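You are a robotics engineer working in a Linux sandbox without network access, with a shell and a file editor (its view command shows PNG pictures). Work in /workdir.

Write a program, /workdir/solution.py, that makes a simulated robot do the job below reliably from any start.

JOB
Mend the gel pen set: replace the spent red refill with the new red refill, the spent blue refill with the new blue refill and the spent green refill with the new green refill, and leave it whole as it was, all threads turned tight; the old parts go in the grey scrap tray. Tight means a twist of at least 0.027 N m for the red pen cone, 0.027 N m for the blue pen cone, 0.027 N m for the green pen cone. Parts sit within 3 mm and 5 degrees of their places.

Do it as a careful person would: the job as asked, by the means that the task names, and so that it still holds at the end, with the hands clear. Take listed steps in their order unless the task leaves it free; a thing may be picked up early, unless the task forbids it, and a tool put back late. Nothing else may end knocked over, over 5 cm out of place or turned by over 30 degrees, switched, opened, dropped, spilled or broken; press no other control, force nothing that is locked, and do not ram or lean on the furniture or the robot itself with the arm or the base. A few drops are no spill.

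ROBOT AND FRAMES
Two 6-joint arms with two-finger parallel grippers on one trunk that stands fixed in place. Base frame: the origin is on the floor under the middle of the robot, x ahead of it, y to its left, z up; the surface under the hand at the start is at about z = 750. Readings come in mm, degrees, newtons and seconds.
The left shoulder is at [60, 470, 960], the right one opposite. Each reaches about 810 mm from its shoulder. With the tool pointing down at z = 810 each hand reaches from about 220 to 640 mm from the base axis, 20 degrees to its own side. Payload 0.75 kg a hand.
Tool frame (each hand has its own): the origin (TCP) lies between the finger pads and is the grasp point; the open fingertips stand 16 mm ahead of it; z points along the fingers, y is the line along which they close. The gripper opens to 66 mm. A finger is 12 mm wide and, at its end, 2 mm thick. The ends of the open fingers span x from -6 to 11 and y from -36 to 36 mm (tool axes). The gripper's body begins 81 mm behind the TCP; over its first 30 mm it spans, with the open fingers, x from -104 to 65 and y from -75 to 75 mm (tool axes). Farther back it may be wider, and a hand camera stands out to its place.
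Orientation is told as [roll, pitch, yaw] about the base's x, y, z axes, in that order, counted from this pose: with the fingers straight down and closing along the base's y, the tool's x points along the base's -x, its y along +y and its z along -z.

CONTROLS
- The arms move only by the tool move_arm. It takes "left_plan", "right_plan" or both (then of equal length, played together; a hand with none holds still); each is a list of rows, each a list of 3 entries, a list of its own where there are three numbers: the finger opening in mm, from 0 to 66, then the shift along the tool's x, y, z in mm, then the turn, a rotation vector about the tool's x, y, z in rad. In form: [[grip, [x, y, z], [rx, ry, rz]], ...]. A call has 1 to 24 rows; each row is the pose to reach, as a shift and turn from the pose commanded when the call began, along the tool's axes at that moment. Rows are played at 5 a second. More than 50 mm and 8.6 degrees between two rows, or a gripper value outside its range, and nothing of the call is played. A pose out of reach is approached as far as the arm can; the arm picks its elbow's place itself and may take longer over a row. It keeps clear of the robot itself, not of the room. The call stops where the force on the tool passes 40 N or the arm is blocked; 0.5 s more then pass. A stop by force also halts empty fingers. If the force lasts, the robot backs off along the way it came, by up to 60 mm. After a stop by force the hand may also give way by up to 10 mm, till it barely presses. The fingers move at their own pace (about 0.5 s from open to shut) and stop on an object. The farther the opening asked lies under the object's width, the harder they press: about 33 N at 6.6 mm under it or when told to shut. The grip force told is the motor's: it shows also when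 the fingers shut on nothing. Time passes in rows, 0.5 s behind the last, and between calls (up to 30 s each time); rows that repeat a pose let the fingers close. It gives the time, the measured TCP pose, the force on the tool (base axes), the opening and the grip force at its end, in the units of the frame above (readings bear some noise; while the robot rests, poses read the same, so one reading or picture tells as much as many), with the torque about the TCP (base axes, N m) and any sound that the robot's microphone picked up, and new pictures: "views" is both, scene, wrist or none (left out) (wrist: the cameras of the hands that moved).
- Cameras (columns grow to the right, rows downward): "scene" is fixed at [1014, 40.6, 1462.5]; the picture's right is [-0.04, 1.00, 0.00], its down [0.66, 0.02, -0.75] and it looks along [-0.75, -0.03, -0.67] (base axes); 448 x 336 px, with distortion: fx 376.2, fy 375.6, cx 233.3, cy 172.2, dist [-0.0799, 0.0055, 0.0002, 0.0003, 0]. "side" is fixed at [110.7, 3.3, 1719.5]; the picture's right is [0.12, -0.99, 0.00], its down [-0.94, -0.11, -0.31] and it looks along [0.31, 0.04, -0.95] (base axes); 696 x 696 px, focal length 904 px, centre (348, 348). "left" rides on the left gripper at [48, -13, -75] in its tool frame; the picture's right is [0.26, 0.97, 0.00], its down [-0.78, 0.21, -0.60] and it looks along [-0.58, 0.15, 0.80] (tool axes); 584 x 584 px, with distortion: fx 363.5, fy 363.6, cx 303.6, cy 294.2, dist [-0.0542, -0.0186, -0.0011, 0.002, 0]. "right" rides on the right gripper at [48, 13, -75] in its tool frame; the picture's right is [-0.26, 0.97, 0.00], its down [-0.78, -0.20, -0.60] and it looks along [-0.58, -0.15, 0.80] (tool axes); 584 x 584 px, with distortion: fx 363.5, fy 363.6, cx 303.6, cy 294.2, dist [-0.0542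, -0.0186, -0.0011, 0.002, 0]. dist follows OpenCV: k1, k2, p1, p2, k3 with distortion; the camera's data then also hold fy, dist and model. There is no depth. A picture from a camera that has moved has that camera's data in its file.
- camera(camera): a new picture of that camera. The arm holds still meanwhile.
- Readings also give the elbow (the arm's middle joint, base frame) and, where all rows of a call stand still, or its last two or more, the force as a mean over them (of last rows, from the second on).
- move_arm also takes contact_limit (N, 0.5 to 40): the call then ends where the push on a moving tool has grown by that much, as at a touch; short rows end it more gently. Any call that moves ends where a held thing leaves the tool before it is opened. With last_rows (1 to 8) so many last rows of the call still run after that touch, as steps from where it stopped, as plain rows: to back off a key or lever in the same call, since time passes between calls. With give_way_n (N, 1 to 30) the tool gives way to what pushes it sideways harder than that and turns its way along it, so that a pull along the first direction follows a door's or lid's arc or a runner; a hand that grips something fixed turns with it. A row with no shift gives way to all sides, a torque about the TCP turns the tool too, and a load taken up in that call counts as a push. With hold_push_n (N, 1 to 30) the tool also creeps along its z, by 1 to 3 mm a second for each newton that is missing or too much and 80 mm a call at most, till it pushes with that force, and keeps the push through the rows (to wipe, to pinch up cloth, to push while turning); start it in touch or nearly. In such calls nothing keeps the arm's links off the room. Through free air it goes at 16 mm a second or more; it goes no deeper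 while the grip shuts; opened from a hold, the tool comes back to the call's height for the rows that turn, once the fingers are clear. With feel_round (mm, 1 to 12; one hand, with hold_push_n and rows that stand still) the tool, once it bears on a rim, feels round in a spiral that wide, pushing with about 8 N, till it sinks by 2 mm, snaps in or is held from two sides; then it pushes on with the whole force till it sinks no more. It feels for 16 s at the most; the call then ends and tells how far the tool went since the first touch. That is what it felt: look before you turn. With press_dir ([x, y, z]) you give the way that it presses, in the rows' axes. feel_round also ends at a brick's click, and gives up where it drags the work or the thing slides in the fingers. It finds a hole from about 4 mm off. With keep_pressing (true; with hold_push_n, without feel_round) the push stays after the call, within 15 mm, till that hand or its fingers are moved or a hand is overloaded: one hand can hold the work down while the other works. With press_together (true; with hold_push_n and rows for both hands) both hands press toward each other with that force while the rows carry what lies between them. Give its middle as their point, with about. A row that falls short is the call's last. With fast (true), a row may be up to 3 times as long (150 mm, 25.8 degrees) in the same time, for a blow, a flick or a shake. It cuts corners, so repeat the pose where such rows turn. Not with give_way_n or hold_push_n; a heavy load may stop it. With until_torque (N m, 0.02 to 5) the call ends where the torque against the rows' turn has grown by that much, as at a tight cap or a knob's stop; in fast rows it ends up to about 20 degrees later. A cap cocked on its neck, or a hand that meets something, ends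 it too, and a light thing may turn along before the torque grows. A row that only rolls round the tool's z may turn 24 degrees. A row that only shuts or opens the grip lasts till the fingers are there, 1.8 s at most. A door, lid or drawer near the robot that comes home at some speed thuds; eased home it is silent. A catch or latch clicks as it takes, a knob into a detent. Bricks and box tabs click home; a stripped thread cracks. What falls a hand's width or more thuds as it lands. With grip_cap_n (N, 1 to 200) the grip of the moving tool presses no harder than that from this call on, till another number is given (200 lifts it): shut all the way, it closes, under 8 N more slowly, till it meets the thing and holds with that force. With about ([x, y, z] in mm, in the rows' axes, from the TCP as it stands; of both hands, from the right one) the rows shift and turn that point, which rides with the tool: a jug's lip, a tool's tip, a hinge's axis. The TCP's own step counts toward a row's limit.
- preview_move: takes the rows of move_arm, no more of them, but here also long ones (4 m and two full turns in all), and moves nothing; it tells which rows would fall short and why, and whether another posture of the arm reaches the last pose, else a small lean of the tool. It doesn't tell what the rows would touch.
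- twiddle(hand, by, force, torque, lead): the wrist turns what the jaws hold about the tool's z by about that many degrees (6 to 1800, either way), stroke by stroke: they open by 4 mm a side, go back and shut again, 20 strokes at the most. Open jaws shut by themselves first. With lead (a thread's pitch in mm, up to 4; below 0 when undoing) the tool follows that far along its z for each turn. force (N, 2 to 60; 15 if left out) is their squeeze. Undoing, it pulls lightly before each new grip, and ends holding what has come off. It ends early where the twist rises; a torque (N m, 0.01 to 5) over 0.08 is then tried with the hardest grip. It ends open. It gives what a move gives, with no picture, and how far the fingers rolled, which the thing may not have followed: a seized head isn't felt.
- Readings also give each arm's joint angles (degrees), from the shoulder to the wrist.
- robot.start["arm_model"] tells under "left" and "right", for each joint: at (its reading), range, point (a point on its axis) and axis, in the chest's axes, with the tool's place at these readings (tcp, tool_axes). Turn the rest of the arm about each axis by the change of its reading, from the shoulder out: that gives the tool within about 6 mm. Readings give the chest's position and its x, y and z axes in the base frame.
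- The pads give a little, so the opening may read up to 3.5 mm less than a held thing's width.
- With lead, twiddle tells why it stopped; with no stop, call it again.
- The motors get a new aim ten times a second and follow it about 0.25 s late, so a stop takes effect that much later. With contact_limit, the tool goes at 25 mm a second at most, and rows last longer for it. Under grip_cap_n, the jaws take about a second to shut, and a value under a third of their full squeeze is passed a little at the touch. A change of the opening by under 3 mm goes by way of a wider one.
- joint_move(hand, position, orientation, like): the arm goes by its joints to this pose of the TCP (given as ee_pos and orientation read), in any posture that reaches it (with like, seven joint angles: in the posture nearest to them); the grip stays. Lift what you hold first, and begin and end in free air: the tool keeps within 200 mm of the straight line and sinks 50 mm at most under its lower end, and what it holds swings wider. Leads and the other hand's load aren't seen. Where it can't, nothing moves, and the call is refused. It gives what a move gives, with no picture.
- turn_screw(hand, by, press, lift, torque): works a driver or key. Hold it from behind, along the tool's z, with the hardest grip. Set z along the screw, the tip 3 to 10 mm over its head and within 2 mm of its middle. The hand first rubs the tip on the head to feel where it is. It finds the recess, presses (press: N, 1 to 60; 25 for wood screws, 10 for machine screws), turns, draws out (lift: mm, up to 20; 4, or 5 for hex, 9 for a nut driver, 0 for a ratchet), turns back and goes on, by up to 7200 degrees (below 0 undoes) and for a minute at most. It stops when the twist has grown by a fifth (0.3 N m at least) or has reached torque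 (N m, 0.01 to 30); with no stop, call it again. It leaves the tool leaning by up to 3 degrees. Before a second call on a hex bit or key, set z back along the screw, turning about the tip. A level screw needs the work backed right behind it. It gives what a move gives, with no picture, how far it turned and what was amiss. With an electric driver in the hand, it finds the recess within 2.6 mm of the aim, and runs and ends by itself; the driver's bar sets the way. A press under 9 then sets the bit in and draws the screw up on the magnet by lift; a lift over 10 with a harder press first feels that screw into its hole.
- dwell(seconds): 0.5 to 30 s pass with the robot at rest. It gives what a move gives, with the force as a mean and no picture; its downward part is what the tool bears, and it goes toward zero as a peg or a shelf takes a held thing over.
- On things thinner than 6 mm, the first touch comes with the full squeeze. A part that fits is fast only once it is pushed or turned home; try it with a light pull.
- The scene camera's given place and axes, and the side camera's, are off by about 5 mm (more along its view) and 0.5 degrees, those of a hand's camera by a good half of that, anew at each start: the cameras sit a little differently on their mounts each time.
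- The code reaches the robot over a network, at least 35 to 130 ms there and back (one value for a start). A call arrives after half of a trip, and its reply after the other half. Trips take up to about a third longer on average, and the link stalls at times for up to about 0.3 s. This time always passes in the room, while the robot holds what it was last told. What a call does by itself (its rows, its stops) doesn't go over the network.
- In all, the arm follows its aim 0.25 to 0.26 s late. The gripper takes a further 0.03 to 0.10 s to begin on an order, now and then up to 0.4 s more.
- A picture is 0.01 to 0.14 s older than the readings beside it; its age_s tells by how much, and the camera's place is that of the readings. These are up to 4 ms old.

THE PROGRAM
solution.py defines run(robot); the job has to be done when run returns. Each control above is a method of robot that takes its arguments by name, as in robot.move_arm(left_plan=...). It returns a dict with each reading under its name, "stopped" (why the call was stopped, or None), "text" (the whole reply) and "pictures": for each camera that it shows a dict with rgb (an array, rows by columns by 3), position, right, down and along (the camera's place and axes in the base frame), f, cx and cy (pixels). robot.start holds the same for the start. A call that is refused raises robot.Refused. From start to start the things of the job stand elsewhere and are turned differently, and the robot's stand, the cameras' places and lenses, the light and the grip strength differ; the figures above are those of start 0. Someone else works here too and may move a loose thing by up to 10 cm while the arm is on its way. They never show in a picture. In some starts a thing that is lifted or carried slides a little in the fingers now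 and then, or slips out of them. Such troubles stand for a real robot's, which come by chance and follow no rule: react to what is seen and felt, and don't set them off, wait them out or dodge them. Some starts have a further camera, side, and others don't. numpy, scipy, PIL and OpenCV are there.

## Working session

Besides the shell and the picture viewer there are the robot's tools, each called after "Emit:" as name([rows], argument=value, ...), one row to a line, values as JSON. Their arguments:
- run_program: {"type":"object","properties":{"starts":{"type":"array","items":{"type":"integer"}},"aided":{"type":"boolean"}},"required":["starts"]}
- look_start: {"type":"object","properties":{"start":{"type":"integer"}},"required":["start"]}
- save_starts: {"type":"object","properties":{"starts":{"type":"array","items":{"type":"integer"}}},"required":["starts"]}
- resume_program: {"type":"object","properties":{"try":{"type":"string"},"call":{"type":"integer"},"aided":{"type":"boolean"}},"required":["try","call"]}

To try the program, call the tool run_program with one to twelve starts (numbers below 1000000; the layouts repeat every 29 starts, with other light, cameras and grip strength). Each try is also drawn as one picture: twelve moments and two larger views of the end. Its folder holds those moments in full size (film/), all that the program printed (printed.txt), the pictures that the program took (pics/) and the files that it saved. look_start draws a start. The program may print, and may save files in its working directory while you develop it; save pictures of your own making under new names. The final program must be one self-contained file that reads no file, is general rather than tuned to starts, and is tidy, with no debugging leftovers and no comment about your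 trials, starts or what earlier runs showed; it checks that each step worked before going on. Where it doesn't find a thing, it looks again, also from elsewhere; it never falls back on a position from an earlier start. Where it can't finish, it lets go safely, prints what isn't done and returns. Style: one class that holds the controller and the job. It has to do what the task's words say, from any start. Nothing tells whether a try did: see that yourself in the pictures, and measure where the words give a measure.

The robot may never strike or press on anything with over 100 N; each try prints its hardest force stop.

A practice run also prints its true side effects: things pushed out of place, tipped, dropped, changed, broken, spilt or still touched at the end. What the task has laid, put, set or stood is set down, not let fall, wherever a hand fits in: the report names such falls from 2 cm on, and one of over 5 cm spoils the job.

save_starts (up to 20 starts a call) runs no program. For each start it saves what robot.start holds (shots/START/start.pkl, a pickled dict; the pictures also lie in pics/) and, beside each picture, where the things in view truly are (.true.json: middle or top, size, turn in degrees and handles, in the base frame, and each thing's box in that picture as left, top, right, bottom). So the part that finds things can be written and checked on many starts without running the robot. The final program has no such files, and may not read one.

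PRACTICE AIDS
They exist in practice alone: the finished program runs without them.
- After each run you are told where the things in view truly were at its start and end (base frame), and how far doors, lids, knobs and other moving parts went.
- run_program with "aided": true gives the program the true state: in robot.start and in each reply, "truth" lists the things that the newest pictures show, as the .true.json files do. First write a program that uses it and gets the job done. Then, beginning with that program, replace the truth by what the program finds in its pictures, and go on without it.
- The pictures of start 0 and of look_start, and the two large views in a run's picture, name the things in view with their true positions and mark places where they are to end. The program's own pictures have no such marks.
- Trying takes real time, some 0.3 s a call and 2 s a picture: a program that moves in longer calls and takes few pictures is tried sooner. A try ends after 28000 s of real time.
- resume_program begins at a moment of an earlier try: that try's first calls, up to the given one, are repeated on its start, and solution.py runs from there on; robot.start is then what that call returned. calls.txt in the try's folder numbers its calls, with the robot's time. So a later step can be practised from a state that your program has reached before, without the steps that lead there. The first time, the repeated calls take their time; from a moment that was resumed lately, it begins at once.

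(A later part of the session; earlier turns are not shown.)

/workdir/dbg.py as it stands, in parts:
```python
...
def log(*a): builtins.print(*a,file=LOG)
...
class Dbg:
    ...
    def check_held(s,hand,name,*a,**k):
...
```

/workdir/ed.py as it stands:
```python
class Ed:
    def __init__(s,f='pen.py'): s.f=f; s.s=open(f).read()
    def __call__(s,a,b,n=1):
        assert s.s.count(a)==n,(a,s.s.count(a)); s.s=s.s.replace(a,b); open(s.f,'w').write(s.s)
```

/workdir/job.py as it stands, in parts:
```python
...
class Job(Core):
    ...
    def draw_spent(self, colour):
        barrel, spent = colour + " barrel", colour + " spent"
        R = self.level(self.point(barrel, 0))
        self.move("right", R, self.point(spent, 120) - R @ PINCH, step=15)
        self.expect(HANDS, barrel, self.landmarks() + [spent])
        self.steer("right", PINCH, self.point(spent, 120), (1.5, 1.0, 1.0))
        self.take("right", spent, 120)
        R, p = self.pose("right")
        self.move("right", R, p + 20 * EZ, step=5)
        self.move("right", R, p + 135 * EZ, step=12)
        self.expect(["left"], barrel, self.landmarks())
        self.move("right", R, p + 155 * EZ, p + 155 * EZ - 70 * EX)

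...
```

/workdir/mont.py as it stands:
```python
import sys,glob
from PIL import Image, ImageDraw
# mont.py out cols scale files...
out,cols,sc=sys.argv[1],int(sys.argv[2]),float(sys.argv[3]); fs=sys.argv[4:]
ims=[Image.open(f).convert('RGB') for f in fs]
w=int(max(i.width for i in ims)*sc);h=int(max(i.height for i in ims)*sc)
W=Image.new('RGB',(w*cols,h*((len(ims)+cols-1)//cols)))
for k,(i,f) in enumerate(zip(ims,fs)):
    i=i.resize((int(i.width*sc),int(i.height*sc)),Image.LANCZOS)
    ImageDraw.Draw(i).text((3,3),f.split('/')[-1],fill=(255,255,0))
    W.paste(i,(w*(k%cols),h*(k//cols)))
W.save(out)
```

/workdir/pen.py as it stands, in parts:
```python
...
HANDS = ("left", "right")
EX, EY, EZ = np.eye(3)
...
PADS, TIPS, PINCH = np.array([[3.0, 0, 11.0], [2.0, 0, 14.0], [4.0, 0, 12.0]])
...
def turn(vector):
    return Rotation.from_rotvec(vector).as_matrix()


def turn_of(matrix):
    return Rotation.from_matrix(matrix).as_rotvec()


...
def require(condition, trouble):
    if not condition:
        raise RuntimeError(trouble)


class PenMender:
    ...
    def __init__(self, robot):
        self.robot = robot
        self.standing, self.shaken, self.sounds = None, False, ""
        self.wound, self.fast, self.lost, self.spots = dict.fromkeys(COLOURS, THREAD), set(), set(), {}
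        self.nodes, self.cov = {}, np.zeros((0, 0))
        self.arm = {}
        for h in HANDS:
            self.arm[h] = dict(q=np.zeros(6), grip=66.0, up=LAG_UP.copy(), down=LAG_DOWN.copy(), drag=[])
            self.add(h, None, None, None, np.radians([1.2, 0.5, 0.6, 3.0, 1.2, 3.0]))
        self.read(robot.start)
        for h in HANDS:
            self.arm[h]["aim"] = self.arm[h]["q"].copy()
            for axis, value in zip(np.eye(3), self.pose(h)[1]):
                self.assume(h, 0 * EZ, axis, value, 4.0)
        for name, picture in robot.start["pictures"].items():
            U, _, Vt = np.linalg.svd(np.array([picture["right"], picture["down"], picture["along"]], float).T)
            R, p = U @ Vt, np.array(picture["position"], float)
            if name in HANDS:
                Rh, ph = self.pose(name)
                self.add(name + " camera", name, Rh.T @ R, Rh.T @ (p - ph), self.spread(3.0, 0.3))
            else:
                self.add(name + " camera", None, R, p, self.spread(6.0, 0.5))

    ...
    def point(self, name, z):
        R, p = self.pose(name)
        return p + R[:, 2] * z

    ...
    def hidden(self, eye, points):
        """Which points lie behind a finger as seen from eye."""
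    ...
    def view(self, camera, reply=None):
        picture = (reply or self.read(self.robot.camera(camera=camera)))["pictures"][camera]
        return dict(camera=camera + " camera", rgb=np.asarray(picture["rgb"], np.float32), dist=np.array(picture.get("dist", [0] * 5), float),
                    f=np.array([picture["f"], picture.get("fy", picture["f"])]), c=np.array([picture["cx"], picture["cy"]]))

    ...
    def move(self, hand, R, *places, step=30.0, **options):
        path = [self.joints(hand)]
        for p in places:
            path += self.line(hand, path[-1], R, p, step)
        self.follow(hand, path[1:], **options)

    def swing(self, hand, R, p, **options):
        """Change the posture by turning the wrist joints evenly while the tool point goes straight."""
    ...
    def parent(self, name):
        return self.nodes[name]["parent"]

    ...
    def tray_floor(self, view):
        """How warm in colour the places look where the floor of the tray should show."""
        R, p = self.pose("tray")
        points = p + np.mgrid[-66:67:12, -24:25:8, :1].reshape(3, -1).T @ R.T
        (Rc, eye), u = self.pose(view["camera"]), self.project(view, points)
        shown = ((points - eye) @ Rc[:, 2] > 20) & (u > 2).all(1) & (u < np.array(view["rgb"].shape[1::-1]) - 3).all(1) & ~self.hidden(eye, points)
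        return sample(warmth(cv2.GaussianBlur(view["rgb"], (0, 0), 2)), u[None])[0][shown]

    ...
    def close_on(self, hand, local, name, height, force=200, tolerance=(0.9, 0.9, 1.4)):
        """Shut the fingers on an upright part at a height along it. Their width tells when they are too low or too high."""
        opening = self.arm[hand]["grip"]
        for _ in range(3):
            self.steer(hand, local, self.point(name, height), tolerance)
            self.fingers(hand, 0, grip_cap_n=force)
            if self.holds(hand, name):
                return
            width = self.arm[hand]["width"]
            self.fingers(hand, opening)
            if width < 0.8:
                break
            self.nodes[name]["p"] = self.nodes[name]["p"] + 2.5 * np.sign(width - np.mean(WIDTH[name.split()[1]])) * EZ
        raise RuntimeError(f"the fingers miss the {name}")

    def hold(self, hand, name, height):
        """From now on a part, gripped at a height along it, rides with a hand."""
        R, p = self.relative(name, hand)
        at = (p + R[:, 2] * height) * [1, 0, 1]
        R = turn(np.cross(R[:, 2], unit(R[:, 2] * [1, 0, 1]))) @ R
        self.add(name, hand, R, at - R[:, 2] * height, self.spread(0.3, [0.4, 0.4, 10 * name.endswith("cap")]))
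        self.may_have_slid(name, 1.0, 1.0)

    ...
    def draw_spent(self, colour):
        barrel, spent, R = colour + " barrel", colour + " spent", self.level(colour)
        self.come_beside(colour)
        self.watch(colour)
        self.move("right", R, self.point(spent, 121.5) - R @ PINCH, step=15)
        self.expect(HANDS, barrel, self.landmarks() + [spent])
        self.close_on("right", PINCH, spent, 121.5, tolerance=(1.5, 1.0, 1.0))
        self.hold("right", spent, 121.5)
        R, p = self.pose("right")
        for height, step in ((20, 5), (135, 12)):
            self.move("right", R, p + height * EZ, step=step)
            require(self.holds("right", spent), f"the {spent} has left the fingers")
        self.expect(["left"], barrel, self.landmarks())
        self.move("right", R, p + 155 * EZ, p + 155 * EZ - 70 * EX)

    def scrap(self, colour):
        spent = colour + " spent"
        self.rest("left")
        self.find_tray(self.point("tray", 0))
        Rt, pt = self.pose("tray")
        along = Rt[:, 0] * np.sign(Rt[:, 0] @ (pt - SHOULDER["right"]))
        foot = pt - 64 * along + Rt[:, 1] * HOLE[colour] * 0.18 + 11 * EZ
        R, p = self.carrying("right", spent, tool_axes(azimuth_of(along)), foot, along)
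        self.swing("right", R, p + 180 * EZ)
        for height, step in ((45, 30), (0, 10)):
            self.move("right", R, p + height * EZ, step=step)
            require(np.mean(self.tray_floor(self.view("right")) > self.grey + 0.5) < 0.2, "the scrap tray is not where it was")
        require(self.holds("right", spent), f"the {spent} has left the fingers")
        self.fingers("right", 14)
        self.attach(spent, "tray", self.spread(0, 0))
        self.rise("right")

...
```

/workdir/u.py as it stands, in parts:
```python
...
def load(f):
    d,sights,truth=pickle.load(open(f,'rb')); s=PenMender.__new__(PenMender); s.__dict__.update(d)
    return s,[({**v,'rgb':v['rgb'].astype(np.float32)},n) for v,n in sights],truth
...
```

```bash
cd /workdir && cp pen.py pen_033.py && python - <<'E'
from ed import Ed
rep=Ed()
rep('''        self.swing("right", R, p + 180 * EZ)
        for height, step in ((45, 30), (0, 10)):
            self.move("right", R, p + height * EZ, step=step)
            require(np.mean(self.tray_floor(self.view("right")) > self.grey + 0.5) < 0.2, "the scrap tray is not where it was")
''','''        self.swing("right", R, p + 180 * EZ)
        for height, step in ((45, 30), (0, 10)):
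            self.move("right", R, p + height * EZ, step=step)
            wood = self.tray_floor(self.view("right")) > self.grey + 0.1
            require(wood.sum() <= 0.2 * len(wood), "the scrap tray is not where it was")
''')
rep('self.point(spent, 121.5) - R @ PINCH','self.point(spent, 120) - R @ PINCH')
rep('PINCH, spent, 121.5, tol','PINCH, spent, 120, tol')
rep('self.hold("right", spent, 121.5)','self.hold("right", spent, 120)')
rep('if width < 0.8:','if width < 0.45:')
rep('''        self.standing, self.shaken, self.sounds = None, False, ""
''','''        self.standing, self.shaken, self.sounds = None, False, ""
        self.work, self.grey = None, None
''')
E
grep -h "held.*refill" runs/033_*/log.txt | cut -c1-150; grep -n "fit218" -A8 -B14 runs/033_start131/log.txt | cut -c1-200
```

```text
  held red refill [42, 46, 44, 40, 39, 44, 43, 41, 34] slide -0.0 pivot -1.0 
  held red refill [66, 59, 65, 66, 61, 66, 65, 64, 35] slide -0.1 pivot 0.0 
  held red refill [68, 61, 68, 70, 57, 68, 67, 67, 20] slide -0.6 pivot -0.4 
  held red refill [44, 41, 46, 33, 46, 46, 46, 46, 40] slide -0.1 pivot -0.1 
  held red refill [18, 22, 18, 18, 19, 18, 16, 16, 7] slide -0.1 pivot -0.1 
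  held blue refill [41, 45, 43, 40, 39, 40, 43, 41, 34] slide -0.1 pivot -0.7 
  held blue refill [56, 64, 60, 55, 42, 58, 58, 61, 9] slide -5.9 pivot 0.3 OTHERGUESS
  held blue refill [73, 66, 73, 72, 54, 75, 72, 73, 20] slide 0.1 pivot -0.1 
  held blue refill [49, 45, 47, 49, 48, 41, 50, 49, 25] slide 2.5 pivot 1.3 
  held blue refill [21, 23, 22, 22, 26, 21, 21, 20, 13] slide 0.9 pivot -1.3 
  held green refill [41, 45, 43, 40, 39, 43, 43, 41, 34] slide 0.1 pivot -0.6 
  held green refill [59, 63, 55, 52, 40, 60, 55, 57, 9] slide -0.5 pivot 0.8 
  held green refill [67, 59, 65, 63, 51, 65, 67, 65, 17] slide 0.3 pivot 0.3 
  held green refill [61, 55, 63, 60, 49, 61, 61, 60, 17] slide -0.8 pivot -0.5 
  held green refill [21, 34, 38, 22, 36, 25, 38, 22, 23] slide -7.0 pivot -0.4 OTHERGUESS
  held green refill [12, 11, 12, 14, 13, 13, 13, 3, 5] slide -0.1 pivot -0.4 
  held red refill [43, 47, 45, 43, 41, 42, 43, 43, 43] slide -1.3 pivot -1.9 
  held red refill [43, 47, 45, 43, 37, 47, 46, 44, 9] slide 1.1 pivot 1.1 
  held red refill [62, 53, 62, 62, 47, 62, 62, 62, 17] slide -0.1 pivot -0.0 
  held red refill [42, 47, 47, 41, 40, 40, 42, 28, 25] slide -0.0 pivot 0.2 
  held red refill [19, 19, 19, 20, 25, 19, 21, 21, 6] slide -0.1 pivot -2.4 
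  held blue refill [40, 43, 42, 39, 37, 42, 41, 40, 33] slide 0.7 pivot -0.0 
  held blue refill [61, 58, 59, 58, 43, 66, 60, 60, 58] slide -1.1 pivot 0.6 
  held blue refill [61, 53, 60, 62, 47, 62, 61, 62, 14] slide 0.0 pivot -0.2 
  held blue refill [40, 47, 47, 39, 39, 42, 39, 41, 41] slide -11.8 pivot 0.6 OTHERGUESS
  held blue refill [20, 14, 18, 19, 20, 19, 18, 16, 11] slide 0.2 pivot -0.1 
  held green refill [40, 34, 42, 38, 37, 42, 41, 39, 33] slide 1.0 pivot -0.3 
  held green refill [55, 50, 55, 57, 46, 55, 55, 55, 9] slide -0.6 pivot 0.5 
  held green refill [62, 51, 57, 60, 47, 59, 61, 61, 10] slide 0.2 pivot 0.0 
  held green refill [61, 52, 62, 60, 46, 60, 61, 62, 11] slide 0.1 pivot 0.1 
  held green refill [42, 42, 41, 41, 44, 41, 40, 23, 23] slide 0.1 pivot 0.9 
  held green refill [21, 20, 20, 24, 24, 19, 21, 18, 8] slide -0.0 pivot 0.4 
1427-    miss [-0.   0.4 -3.6] steps 0
1428-987 sink   l t1029.5 p [ 333.4   68.1 1001.2] lag [ 0.1  0.6 -0.5 -0.1  0.1  0.6] F [-2.5  3.9 -0.6] T [-0.11, 0.03, 0.0] B -0.1 w 3.9 32.7  
1429-988 sink   l t1030.3 p [ 333.5   67.9 1001. ] lag [ 0.1  0.8 -0.4 -0.1  0.1  0.7] F [-0.9  0.6  2.9] T [0.16, 0.18, -0.02] B 2.5 w 3.9 32.7  
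1430-989 sink   l t1031.0 p [333.7  67.6 998.9] lag [ 0.1  0.8 -0.4 -0.1  0.2  0.7] F [-2.9  3.9  0.7] T [-0.05, 0.03, 0.02] B 1.1 w 3.9 32.5  
1431-990 sink   l t1031.8 p [333.8  67.3 996.5] lag [ 0.1  0.7 -0.4 -0.1  0.1  0.7] F [-3.4  3.6  0.2] T [-0.14, 0.02, -0.02] B 0.8 w 3.9 32.5  
1432-991 sink   l t1032.5 p [334.  67. 996.] lag [ 0.1  0.8 -0.3 -0.1  0.2  0.7] F [ 0.  -0.1  2.9] T [0.15, 0.18, -0.01] B 2.4 w 3.9 33.0  
1433-992 sink   l t1033.3 p [333.9  67.  993.2] lag [ 0.1  0.8 -0.4 -0.1  0.2  0.7] F [-1.2  2.7  0.9] T [-0.01, 0.06, 0.03] B 1.0 w 3.9 32.9  
1434-993 move   l t1034.3 p [332.8  69.6 990.2] lag [ 0.1 -0.8  0.   0.1 -0.3  0.5] F [ 6.2 -9.7  1.3] T [0.22, 0.27, 0.0] B -0.1 w 3.9 33.4  
1435-  fit217 L:grefi 40/46 L:gbarr 22/44 R:grefi 21/45 R:gbarr 0/31
1436-     TRUE green barrel [329.0, 71.0, 819.0] y -66.0 t 1 est mid [331.7  70.5 819.4] tilt [ 0.3 -0.1]
1437-     TRUE green refill [329.0, 70.0, 933.0] y -98.0 t 0 est mid [332.1  70.5 933.1] tilt [-0.  0.]
1438-  held green refill [61, 55, 63, 60, 49, 61, 61, 60, 17] slide -0.8 pivot -0.5 
1439-  seated green refill [  0.1   0.1 -10.8]
1440-996 move   l t1036.6 p [333.5  70.1 956.3] lag [ 0.1  0.9 -0.1 -0.1  0.   0.7] F [-0.4 -1.5  3.8] T [0.17, 0.1, -0.02] B 3.4 w 3.9 33.3  
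1441:  fit218 L:grefi 17/47 L:gbarr 21/43 R:grefi 4/39 R:gbarr 0/31
1442-     TRUE green barrel [329.0, 71.0, 819.0] y -66.0 t 0 est mid [331.7  70.4 819.5] tilt [0.5 0. ]
1443-     TRUE green refill [329.0, 71.0, 898.0] y -98.0 t 1 est mid [331.1  72.8 896.8] tilt [ 2.5 -3.1]
1444-  held green refill [21, 34, 38, 22, 36, 25, 38, 22, 23] slide -7.0 pivot -0.4 OTHERGUESS
1445-     TRUE green refill [329.0, 71.0, 898.0] y -98.0 t 1 est mid [332.   71.3 891.9] tilt [0.2 0.3]
1446-999 move   l t1038.5 p [333.1  69.4 925.9] lag [ 0.2  0.8 -0.1 -0.3  0.1  1. ] F [-0.2  0.5  3.6] T [0.18, 0.16, 0.03] B 3.1 w 3.8 33.1  
1447-  fit219 L:grefi 11/36 L:gbarr 22/43 R:grefi 1/47 R:gbarr 0/31
1448-     TRUE green barrel [329.0, 71.0, 819.0] y -66.0 t 0 est mid [331.8  70.7 819.4] tilt [ 0.1 -0.2]
1449-     TRUE green refill [329.0, 70.0, 869.0] y -97.0 t 1 est mid [332.3  70.  861.5] tilt [-0.   0.5]
```

```bash
cd /workdir && cat u.py ov.py; grep -h "OTHERGUESS" runs/033_*/log.txt | cut -c1-150; nproc; free -g
```

```text
import pickle,glob,sys
from dbg import *
def load(f):
    d,sights,truth=pickle.load(open(f,'rb')); s=PenMender.__new__(PenMender); s.__dict__.update(d)
    return s,[({**v,'rgb':v['rgb'].astype(np.float32)},n) for v,n in sights],truth
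def draw(f,k=0,out=None):
    s,sights,truth=load(f); s.fit(sights); return overlay(s,sights[k][0])
# ov.py run cols scale fit[:k]...
from u import *
import subprocess
fs=[]
for a in sys.argv[4:]:
    n,*k=a.split(':'); f=f'/tmp/x/fit{n}_{k[0] if k else 0}.png'; draw(f'runs/{sys.argv[1]}/fit{int(n):03d}.pkl',int(k[0]) if k else 0).save(f); fs.append(f)
subprocess.run(['python3','mont.py','m.png',sys.argv[2],sys.argv[3]]+fs)
  held blue refill [56, 64, 60, 55, 42, 58, 58, 61, 9] slide -5.9 pivot 0.3 OTHERGUESS
  held green refill [21, 34, 38, 22, 36, 25, 38, 22, 23] slide -7.0 pivot -0.4 OTHERGUESS
  held blue refill [40, 47, 47, 39, 39, 42, 39, 41, 41] slide -11.8 pivot 0.6 OTHERGUESS
2
               total        used        free      shared  buff/cache   available
Mem:               3           0           3           0           0           3
Swap:              0           0           0
```

```bash
cd /workdir && mkdir -p /tmp/x && python ov.py 033_start131 2 0.7 218:0 218:1 217:0 217:1 && ls -la m.png
```

```text
-rw-r--r-- 1 agent agent 2929802 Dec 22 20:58 m.png
```

View /workdir/m.png

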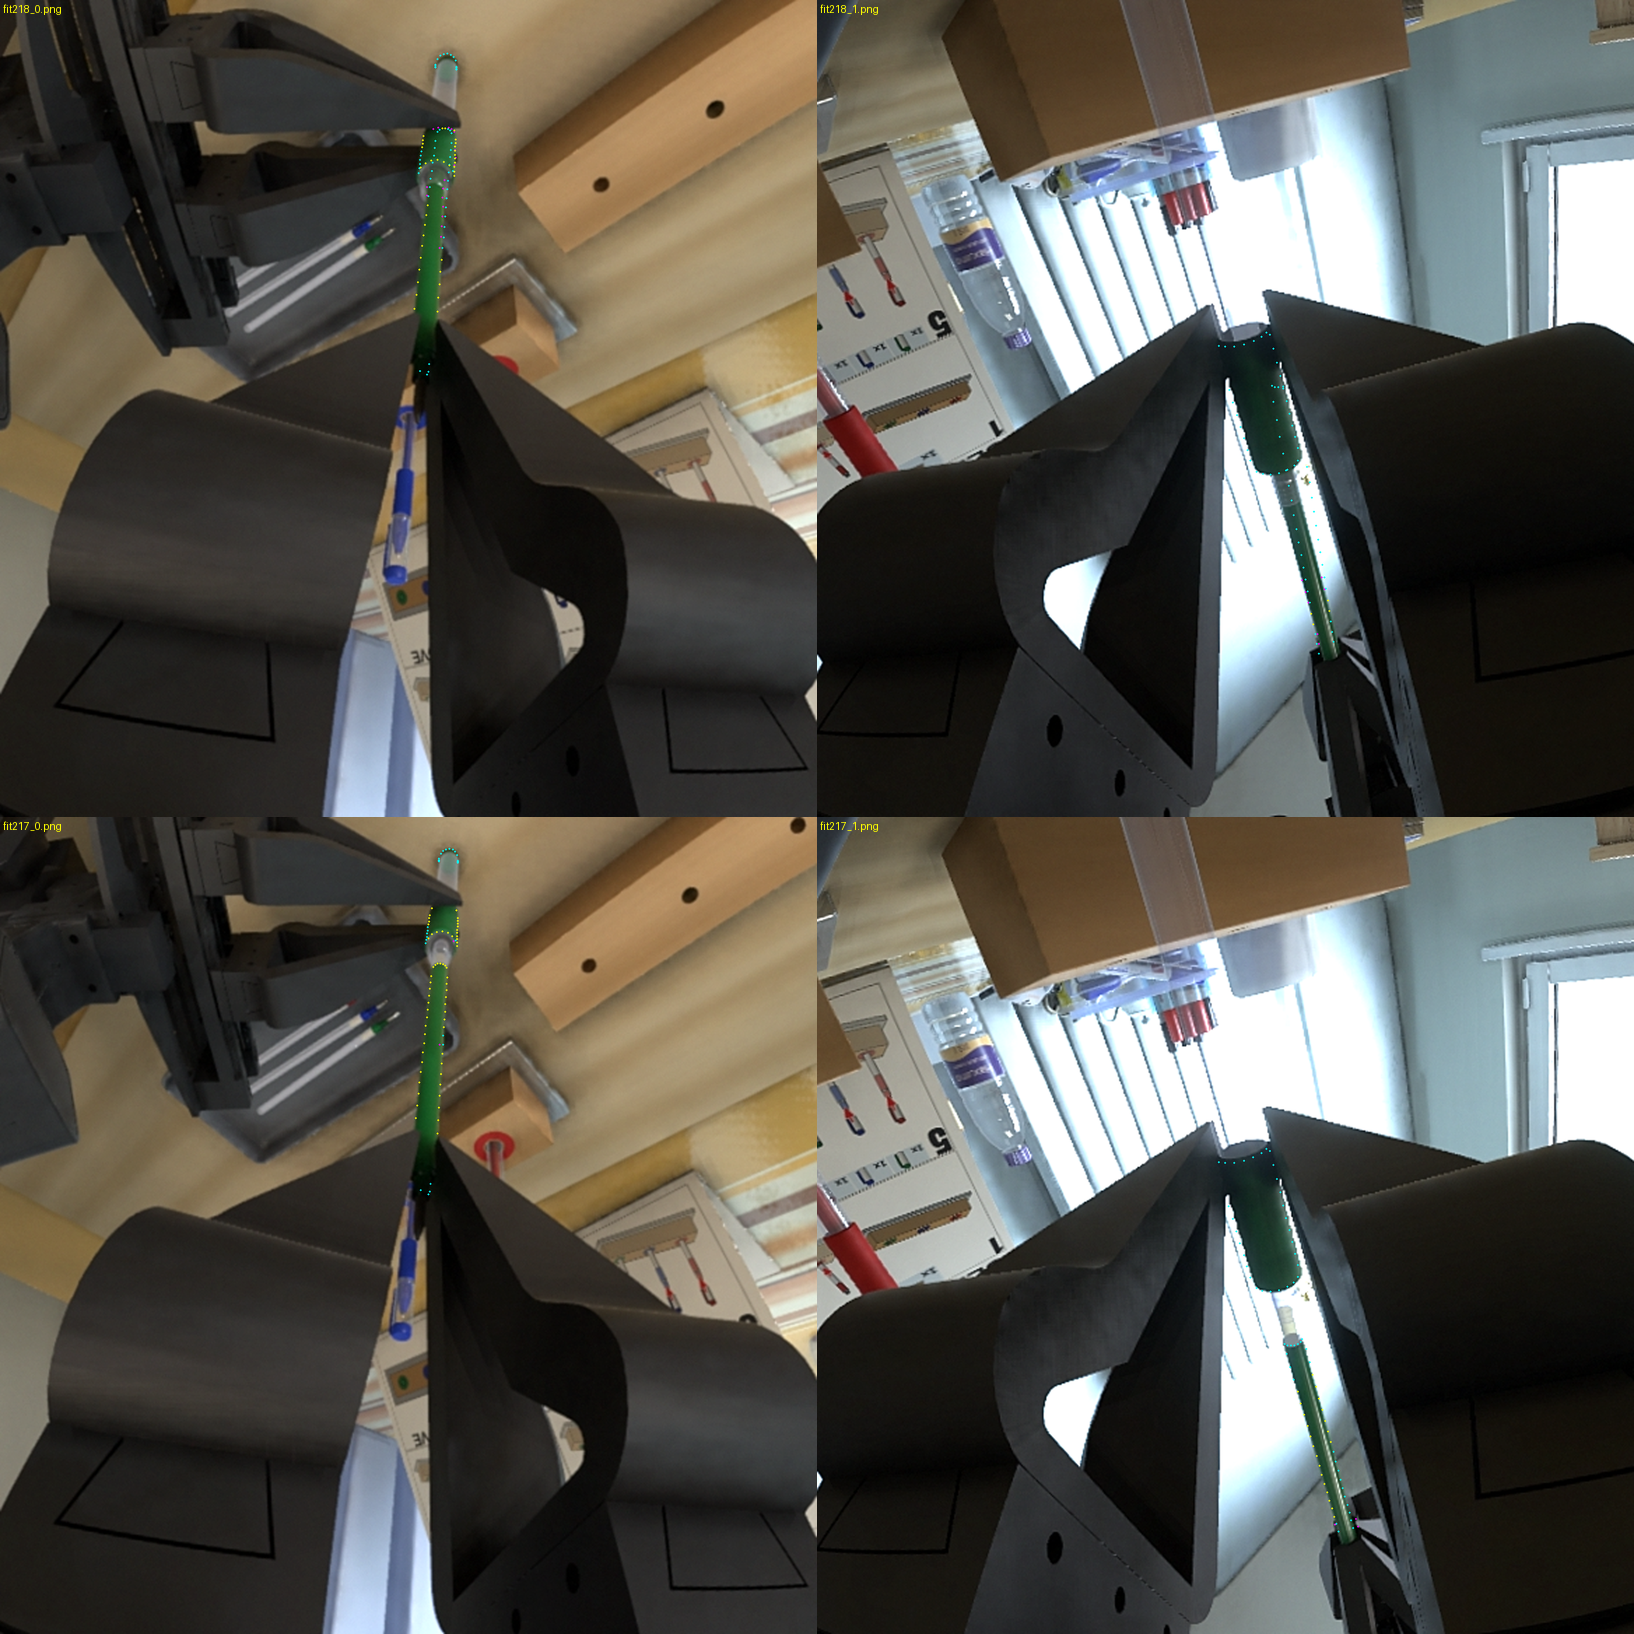

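```bash
cd /workdir && python - <<'E'
from ed import Ed
rep=Ed()
rep('''            if colour:
                keep &= ~self.hidden(pc, world)
''','''            if colour:
                keep &= ~self.hidden(pc, world)
            if name.endswith("refill") and self.parent(name) in HANDS:
                keep &= ~self.overlaps(pc, world, colour + " barrel")
''')
rep('''    def measure(self, view, name, limit):''','''    def overlaps(self, eye, points, barrel):
        """Which points lie in front of or behind the rubber of a barrel as seen from eye."""
        ways = (points - eye) / np.linalg.norm(points - eye, axis=1)[:, None]
        return np.min([np.linalg.norm(np.cross(ways, self.point(barrel, z) - eye), axis=1) for z in np.linspace(81, 110, 6)], 0) < 7

    def measure(self, view, name, limit):''')
E
cat > heldtest.py <<'E'
# offline: check_held with displaced priors
from u import *
import re
run,kinds=sys.argv[1],sys.argv[2].split(',')
cases=eval(sys.argv[3]) if len(sys.argv)>3 else [(0,0)]
class T(PenMender):
    def sights(s,h,n): return s._s
    def fit(s,x):
        a=super().fit(x); s._c.append(a[s._n]); return a
for d in sorted(glob.glob(f'runs/{run}*')):
    lastfit=None; step=''
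    for l in open(d+'/log.txt'):
        if l.startswith('=='): step=l.split()[1]
        m=re.match(r'\s+fit(\d+)',l)
        if m: lastfit=m[1]
        m=re.match(r'\s+held (\w+ (\w+))',l)
        if m and m[2] in kinds:
            name=m[1]; out=[]
            for slide,piv in cases:
                s,sights,truth=load(f'{d}/fit{lastfit}.pkl'); s.__class__=T; s._s=sights; s._c=[]; s._n=name
                node=s.nodes[name]; old=dict(node); spin=turn(EY*np.radians(piv))
                node["R"], node["p"] = spin @ node["R"], PADS + spin @ (node["p"] - PADS + node["R"][:, 2] * slide)
                try: s.check_held(node['parent'],name,[])
                except RuntimeError as e: out.append('LOST'); continue
                n=s.nodes[name]
                sl=(n['p']-PADS)@n['R'][:,2]-(old['p']-PADS)@old['R'][:,2]; pv=np.degrees(turn_of(n['R']@old['R'].T)[1])
                out.append('%5.1f %5.1f %s'%(sl,pv,s._c if len(cases)==1 else max(s._c)))
            print(d[-4:],lastfit,step[:7],name,' | '.join(out),flush=True)
E
time python heldtest.py 033 refill
```

```text
t131 054 fetch_r red refill  -0.1  -1.1 [42, 46, 44, 40, 39, 44, 43, 41, 34]
t131 055 insert red refill  -0.1   0.0 [66, 64, 66, 65, 65, 66, 66, 68, 63]
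t131 057 insert red refill  -0.1  -0.5 [62, 61, 63, 62, 59, 62, 62, 62, 64]
t131 058 insert red refill  -0.1  -0.2 [38, 35, 38, 37, 39, 39, 39, 37, 38]
t131 059 insert red refill  -0.1  -0.1 [13, 17, 15, 15, 14, 13, 13, 14, 9]
t131 129 fetch_r blue refill  -0.1  -0.8 [41, 45, 43, 40, 39, 42, 43, 41, 34]
t131 130 insert blue refill  -4.7   0.6 [57, 67, 60, 58, 44, 57, 58, 55, 59]
t131 133 insert blue refill   0.1  -0.1 [67, 66, 69, 67, 54, 68, 66, 68, 69]
t131 134 insert blue refill   2.6   1.3 [45, 40, 44, 45, 44, 45, 44, 45, 45]
t131 135 insert blue refill   0.1   1.3 [21, 14, 18, 18, 21, 15, 19, 22, 20]
t131 210 fetch_r green refill   0.1  -0.6 [41, 45, 43, 41, 39, 43, 43, 41, 34]
t131 211 insert green refill  -0.5   0.8 [55, 56, 56, 54, 37, 60, 55, 54, 58]
t131 214 insert green refill   0.4   0.3 [66, 60, 69, 66, 51, 66, 65, 66, 67]
t131 217 insert green refill  -0.1  -0.5 [55, 55, 59, 57, 53, 56, 55, 53, 55]
t131 218 insert green refill  -0.1  -0.2 [35, 30, 34, 32, 33, 33, 33, 32, 32]
t131 219 insert green refill  -0.1  -0.4 [9, 8, 9, 10, 9, 12, 11, 10, 6]
t139 045 fetch_r red refill  -0.2  -0.8 [43, 47, 45, 43, 42, 45, 43, 44, 44]
t139 046 insert red refill  -4.9  -0.5 [43, 50, 44, 43, 40, 48, 46, 44, 44]
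t139 049 insert red refill  -0.0  -0.1 [55, 52, 55, 56, 48, 55, 55, 55, 55]
t139 050 insert red refill  -0.0   0.2 [34, 33, 35, 34, 33, 34, 34, 34, 34]
t139 051 insert red refill   0.8  -0.8 [17, 13, 17, 15, 14, 14, 17, 16, 11]
t139 123 fetch_r blue refill   1.0   0.1 [40, 43, 42, 39, 38, 42, 41, 40, 33]
t139 124 insert blue refill  -5.5   0.7 [60, 68, 59, 58, 57, 63, 60, 60, 58]
t139 127 insert blue refill   0.1  -0.2 [55, 52, 52, 56, 48, 55, 55, 55, 54]
t139 128 insert blue refill   0.0   0.7 [31, 33, 33, 32, 32, 34, 32, 32, 34]
t139 129 insert blue refill  -0.4   0.7 [16, 9, 14, 13, 15, 11, 14, 14, 14]
t139 192 fetch_r green refill   1.4  -0.2 [40, 42, 41, 38, 37, 42, 40, 39, 33]
t139 193 insert green refill  -0.7   0.5 [55, 55, 55, 55, 47, 55, 55, 55, 56]
t139 196 insert green refill   0.2   0.0 [61, 51, 61, 60, 46, 58, 61, 60, 61]
t139 199 insert green refill   0.1   0.1 [56, 52, 52, 55, 46, 56, 57, 56, 57]
t139 200 insert green refill   0.0   1.0 [36, 35, 35, 36, 35, 35, 36, 36, 36]
t139 201 insert green refill   0.1   0.7 [17, 14, 17, 16, 17, 16, 17, 14, 12]
real	0m19.946s
user	0m37.743s
sys	0m0.087s
```

```bash
cd /workdir && grep -h "fit130" -A22 runs/033_start131/log.txt | cut -c1-170 | grep -v "steer\|sink"; grep -h "fit046" -A12 runs/033_start139/log.txt | cut -c1-170| grep -v "steer\|sink";  python ov.py 033_start131 2 0.7 130:0 130:1 131:0 131:1
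```

```text
  fit130 L:brefi 37/45 L:bbarr 21/44 R:brefi 18/47 R:bbarr 13/28
     TRUE blue barrel [328.0, 72.0, 819.0] y -63.0 t 1 est mid [331.6  71.4 819.5] tilt [ 0.3 -0.1]
     TRUE blue refill [326.0, 69.0, 969.0] y -108.0 t 1 est mid [330.2  68.7 968.4] tilt [ 0.8 -1.5]
  held blue refill [56, 64, 60, 55, 42, 58, 58, 61, 9] slide -5.9 pivot 0.3 OTHERGUESS
     TRUE blue refill [326.0, 69.0, 969.0] y -108.0 t 1 est mid [330.8  68.1 964. ] tilt [ 0.4 -0.9]
583 move   l t 633.6 p [ 333.7   71.9 1012.1] lag [ 0.2  0.9 -0.7  0.2  0.6  0.7] F [-1.   2.3  1.4] T [-0.02, 0.04, 0.02] B 1.6 w 3.6 32.8  
  fit131 L:brefi 41/45 L:bbarr 20/44 R:brefi 16/47 R:bbarr 14/27
     TRUE blue barrel [328.0, 73.0, 819.0] y -63.0 t 1 est mid [331.8  71.7 819.4] tilt [ 0.2 -0.3]
     TRUE blue refill [330.0, 73.0, 952.0] y -108.0 t 1 est mid [334.5  72.2 952. ] tilt [ 0.3 -1.1]
586 move   l t 634.6 p [ 330.7   69.8 1008.4] lag [-0.   0.8 -0.6  0.2  0.2  0.7] F [-0.7  2.3  2.3] T [0.13, 0.23, -0.04] B 2.0 w 3.6 32.6  
    miss [ 0.1  0.6 -4.3] steps 5
  fit132 L:brefi 41/46 L:bbarr 22/44 R:brefi 21/47 R:bbarr 14/27
     TRUE blue barrel [328.0, 73.0, 819.0] y -63.0 t 0 est mid [331.7  71.7 819.4] tilt [ 0.3 -0.2]
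     TRUE blue refill [328.0, 70.0, 950.0] y -111.0 t 1 est mid [331.6  69.3 948.9] tilt [-0.5 -1. ]
    miss [-0.1  1.1 -5.1] steps 0
  fit046 L:rrefi 43/46 L:rbarr 21/44 R:rrefi 0/10 R:rbarr 16/21
     TRUE red barrel [334.0, 71.0, 819.0] y -66.0 t 1 est mid [330.8  69.8 819.5] tilt [-0.5 -0.7]
     TRUE red refill [330.0, 70.0, 971.0] y -108.0 t 1 est mid [326.7  69.2 970.8] tilt [ 0.9 -1.4]
  held red refill [43, 47, 45, 43, 37, 47, 46, 44, 9] slide 1.1 pivot 1.1 
192 move   l t 221.7 p [ 332.6   67.3 1007.5] lag [-0.2  0.4  0.3 -0.  -0.5 -0.3] F [ 1.2 -1.2  3.5] T [0.17, 0.21, -0.01] B 2.8 w 3.7 32.8  
  fit047 L:rrefi 43/46 L:rbarr 19/42 R:rrefi 20/26 R:rbarr 17/21
     TRUE red barrel [334.0, 71.0, 819.0] y -66.0 t 1 est mid [330.6  69.7 819.4] tilt [-0.4 -0.6]
     TRUE red refill [336.0, 71.0, 950.0] y -107.0 t 2 est mid [333.   69.7 949. ] tilt [-0.9 -0.8]
195 move   l t 222.7 p [ 329.3   65.  1007. ] lag [-0.2 -0.2  0.3  0.  -0.4 -0.3] F [ 2.2 -2.9  2. ] T [0.05, 0.12, -0.01] B 1.4 w 3.7 33.0  
    miss [-0.5  0.7 -4.8] steps 1
  fit048 L:rrefi 42/46 L:rbarr 21/42 R:rrefi 20/25 R:rbarr 17/21
     TRUE red barrel [334.0, 71.0, 819.0] y -66.0 t 1 est mid [330.5  69.5 819.4] tilt [-0.2 -0.5]
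     TRUE red refill [333.0, 69.0, 949.0] y -107.0 t 2 est mid [329.5  67.5 948.6] tilt [-1.  -0.8]
```

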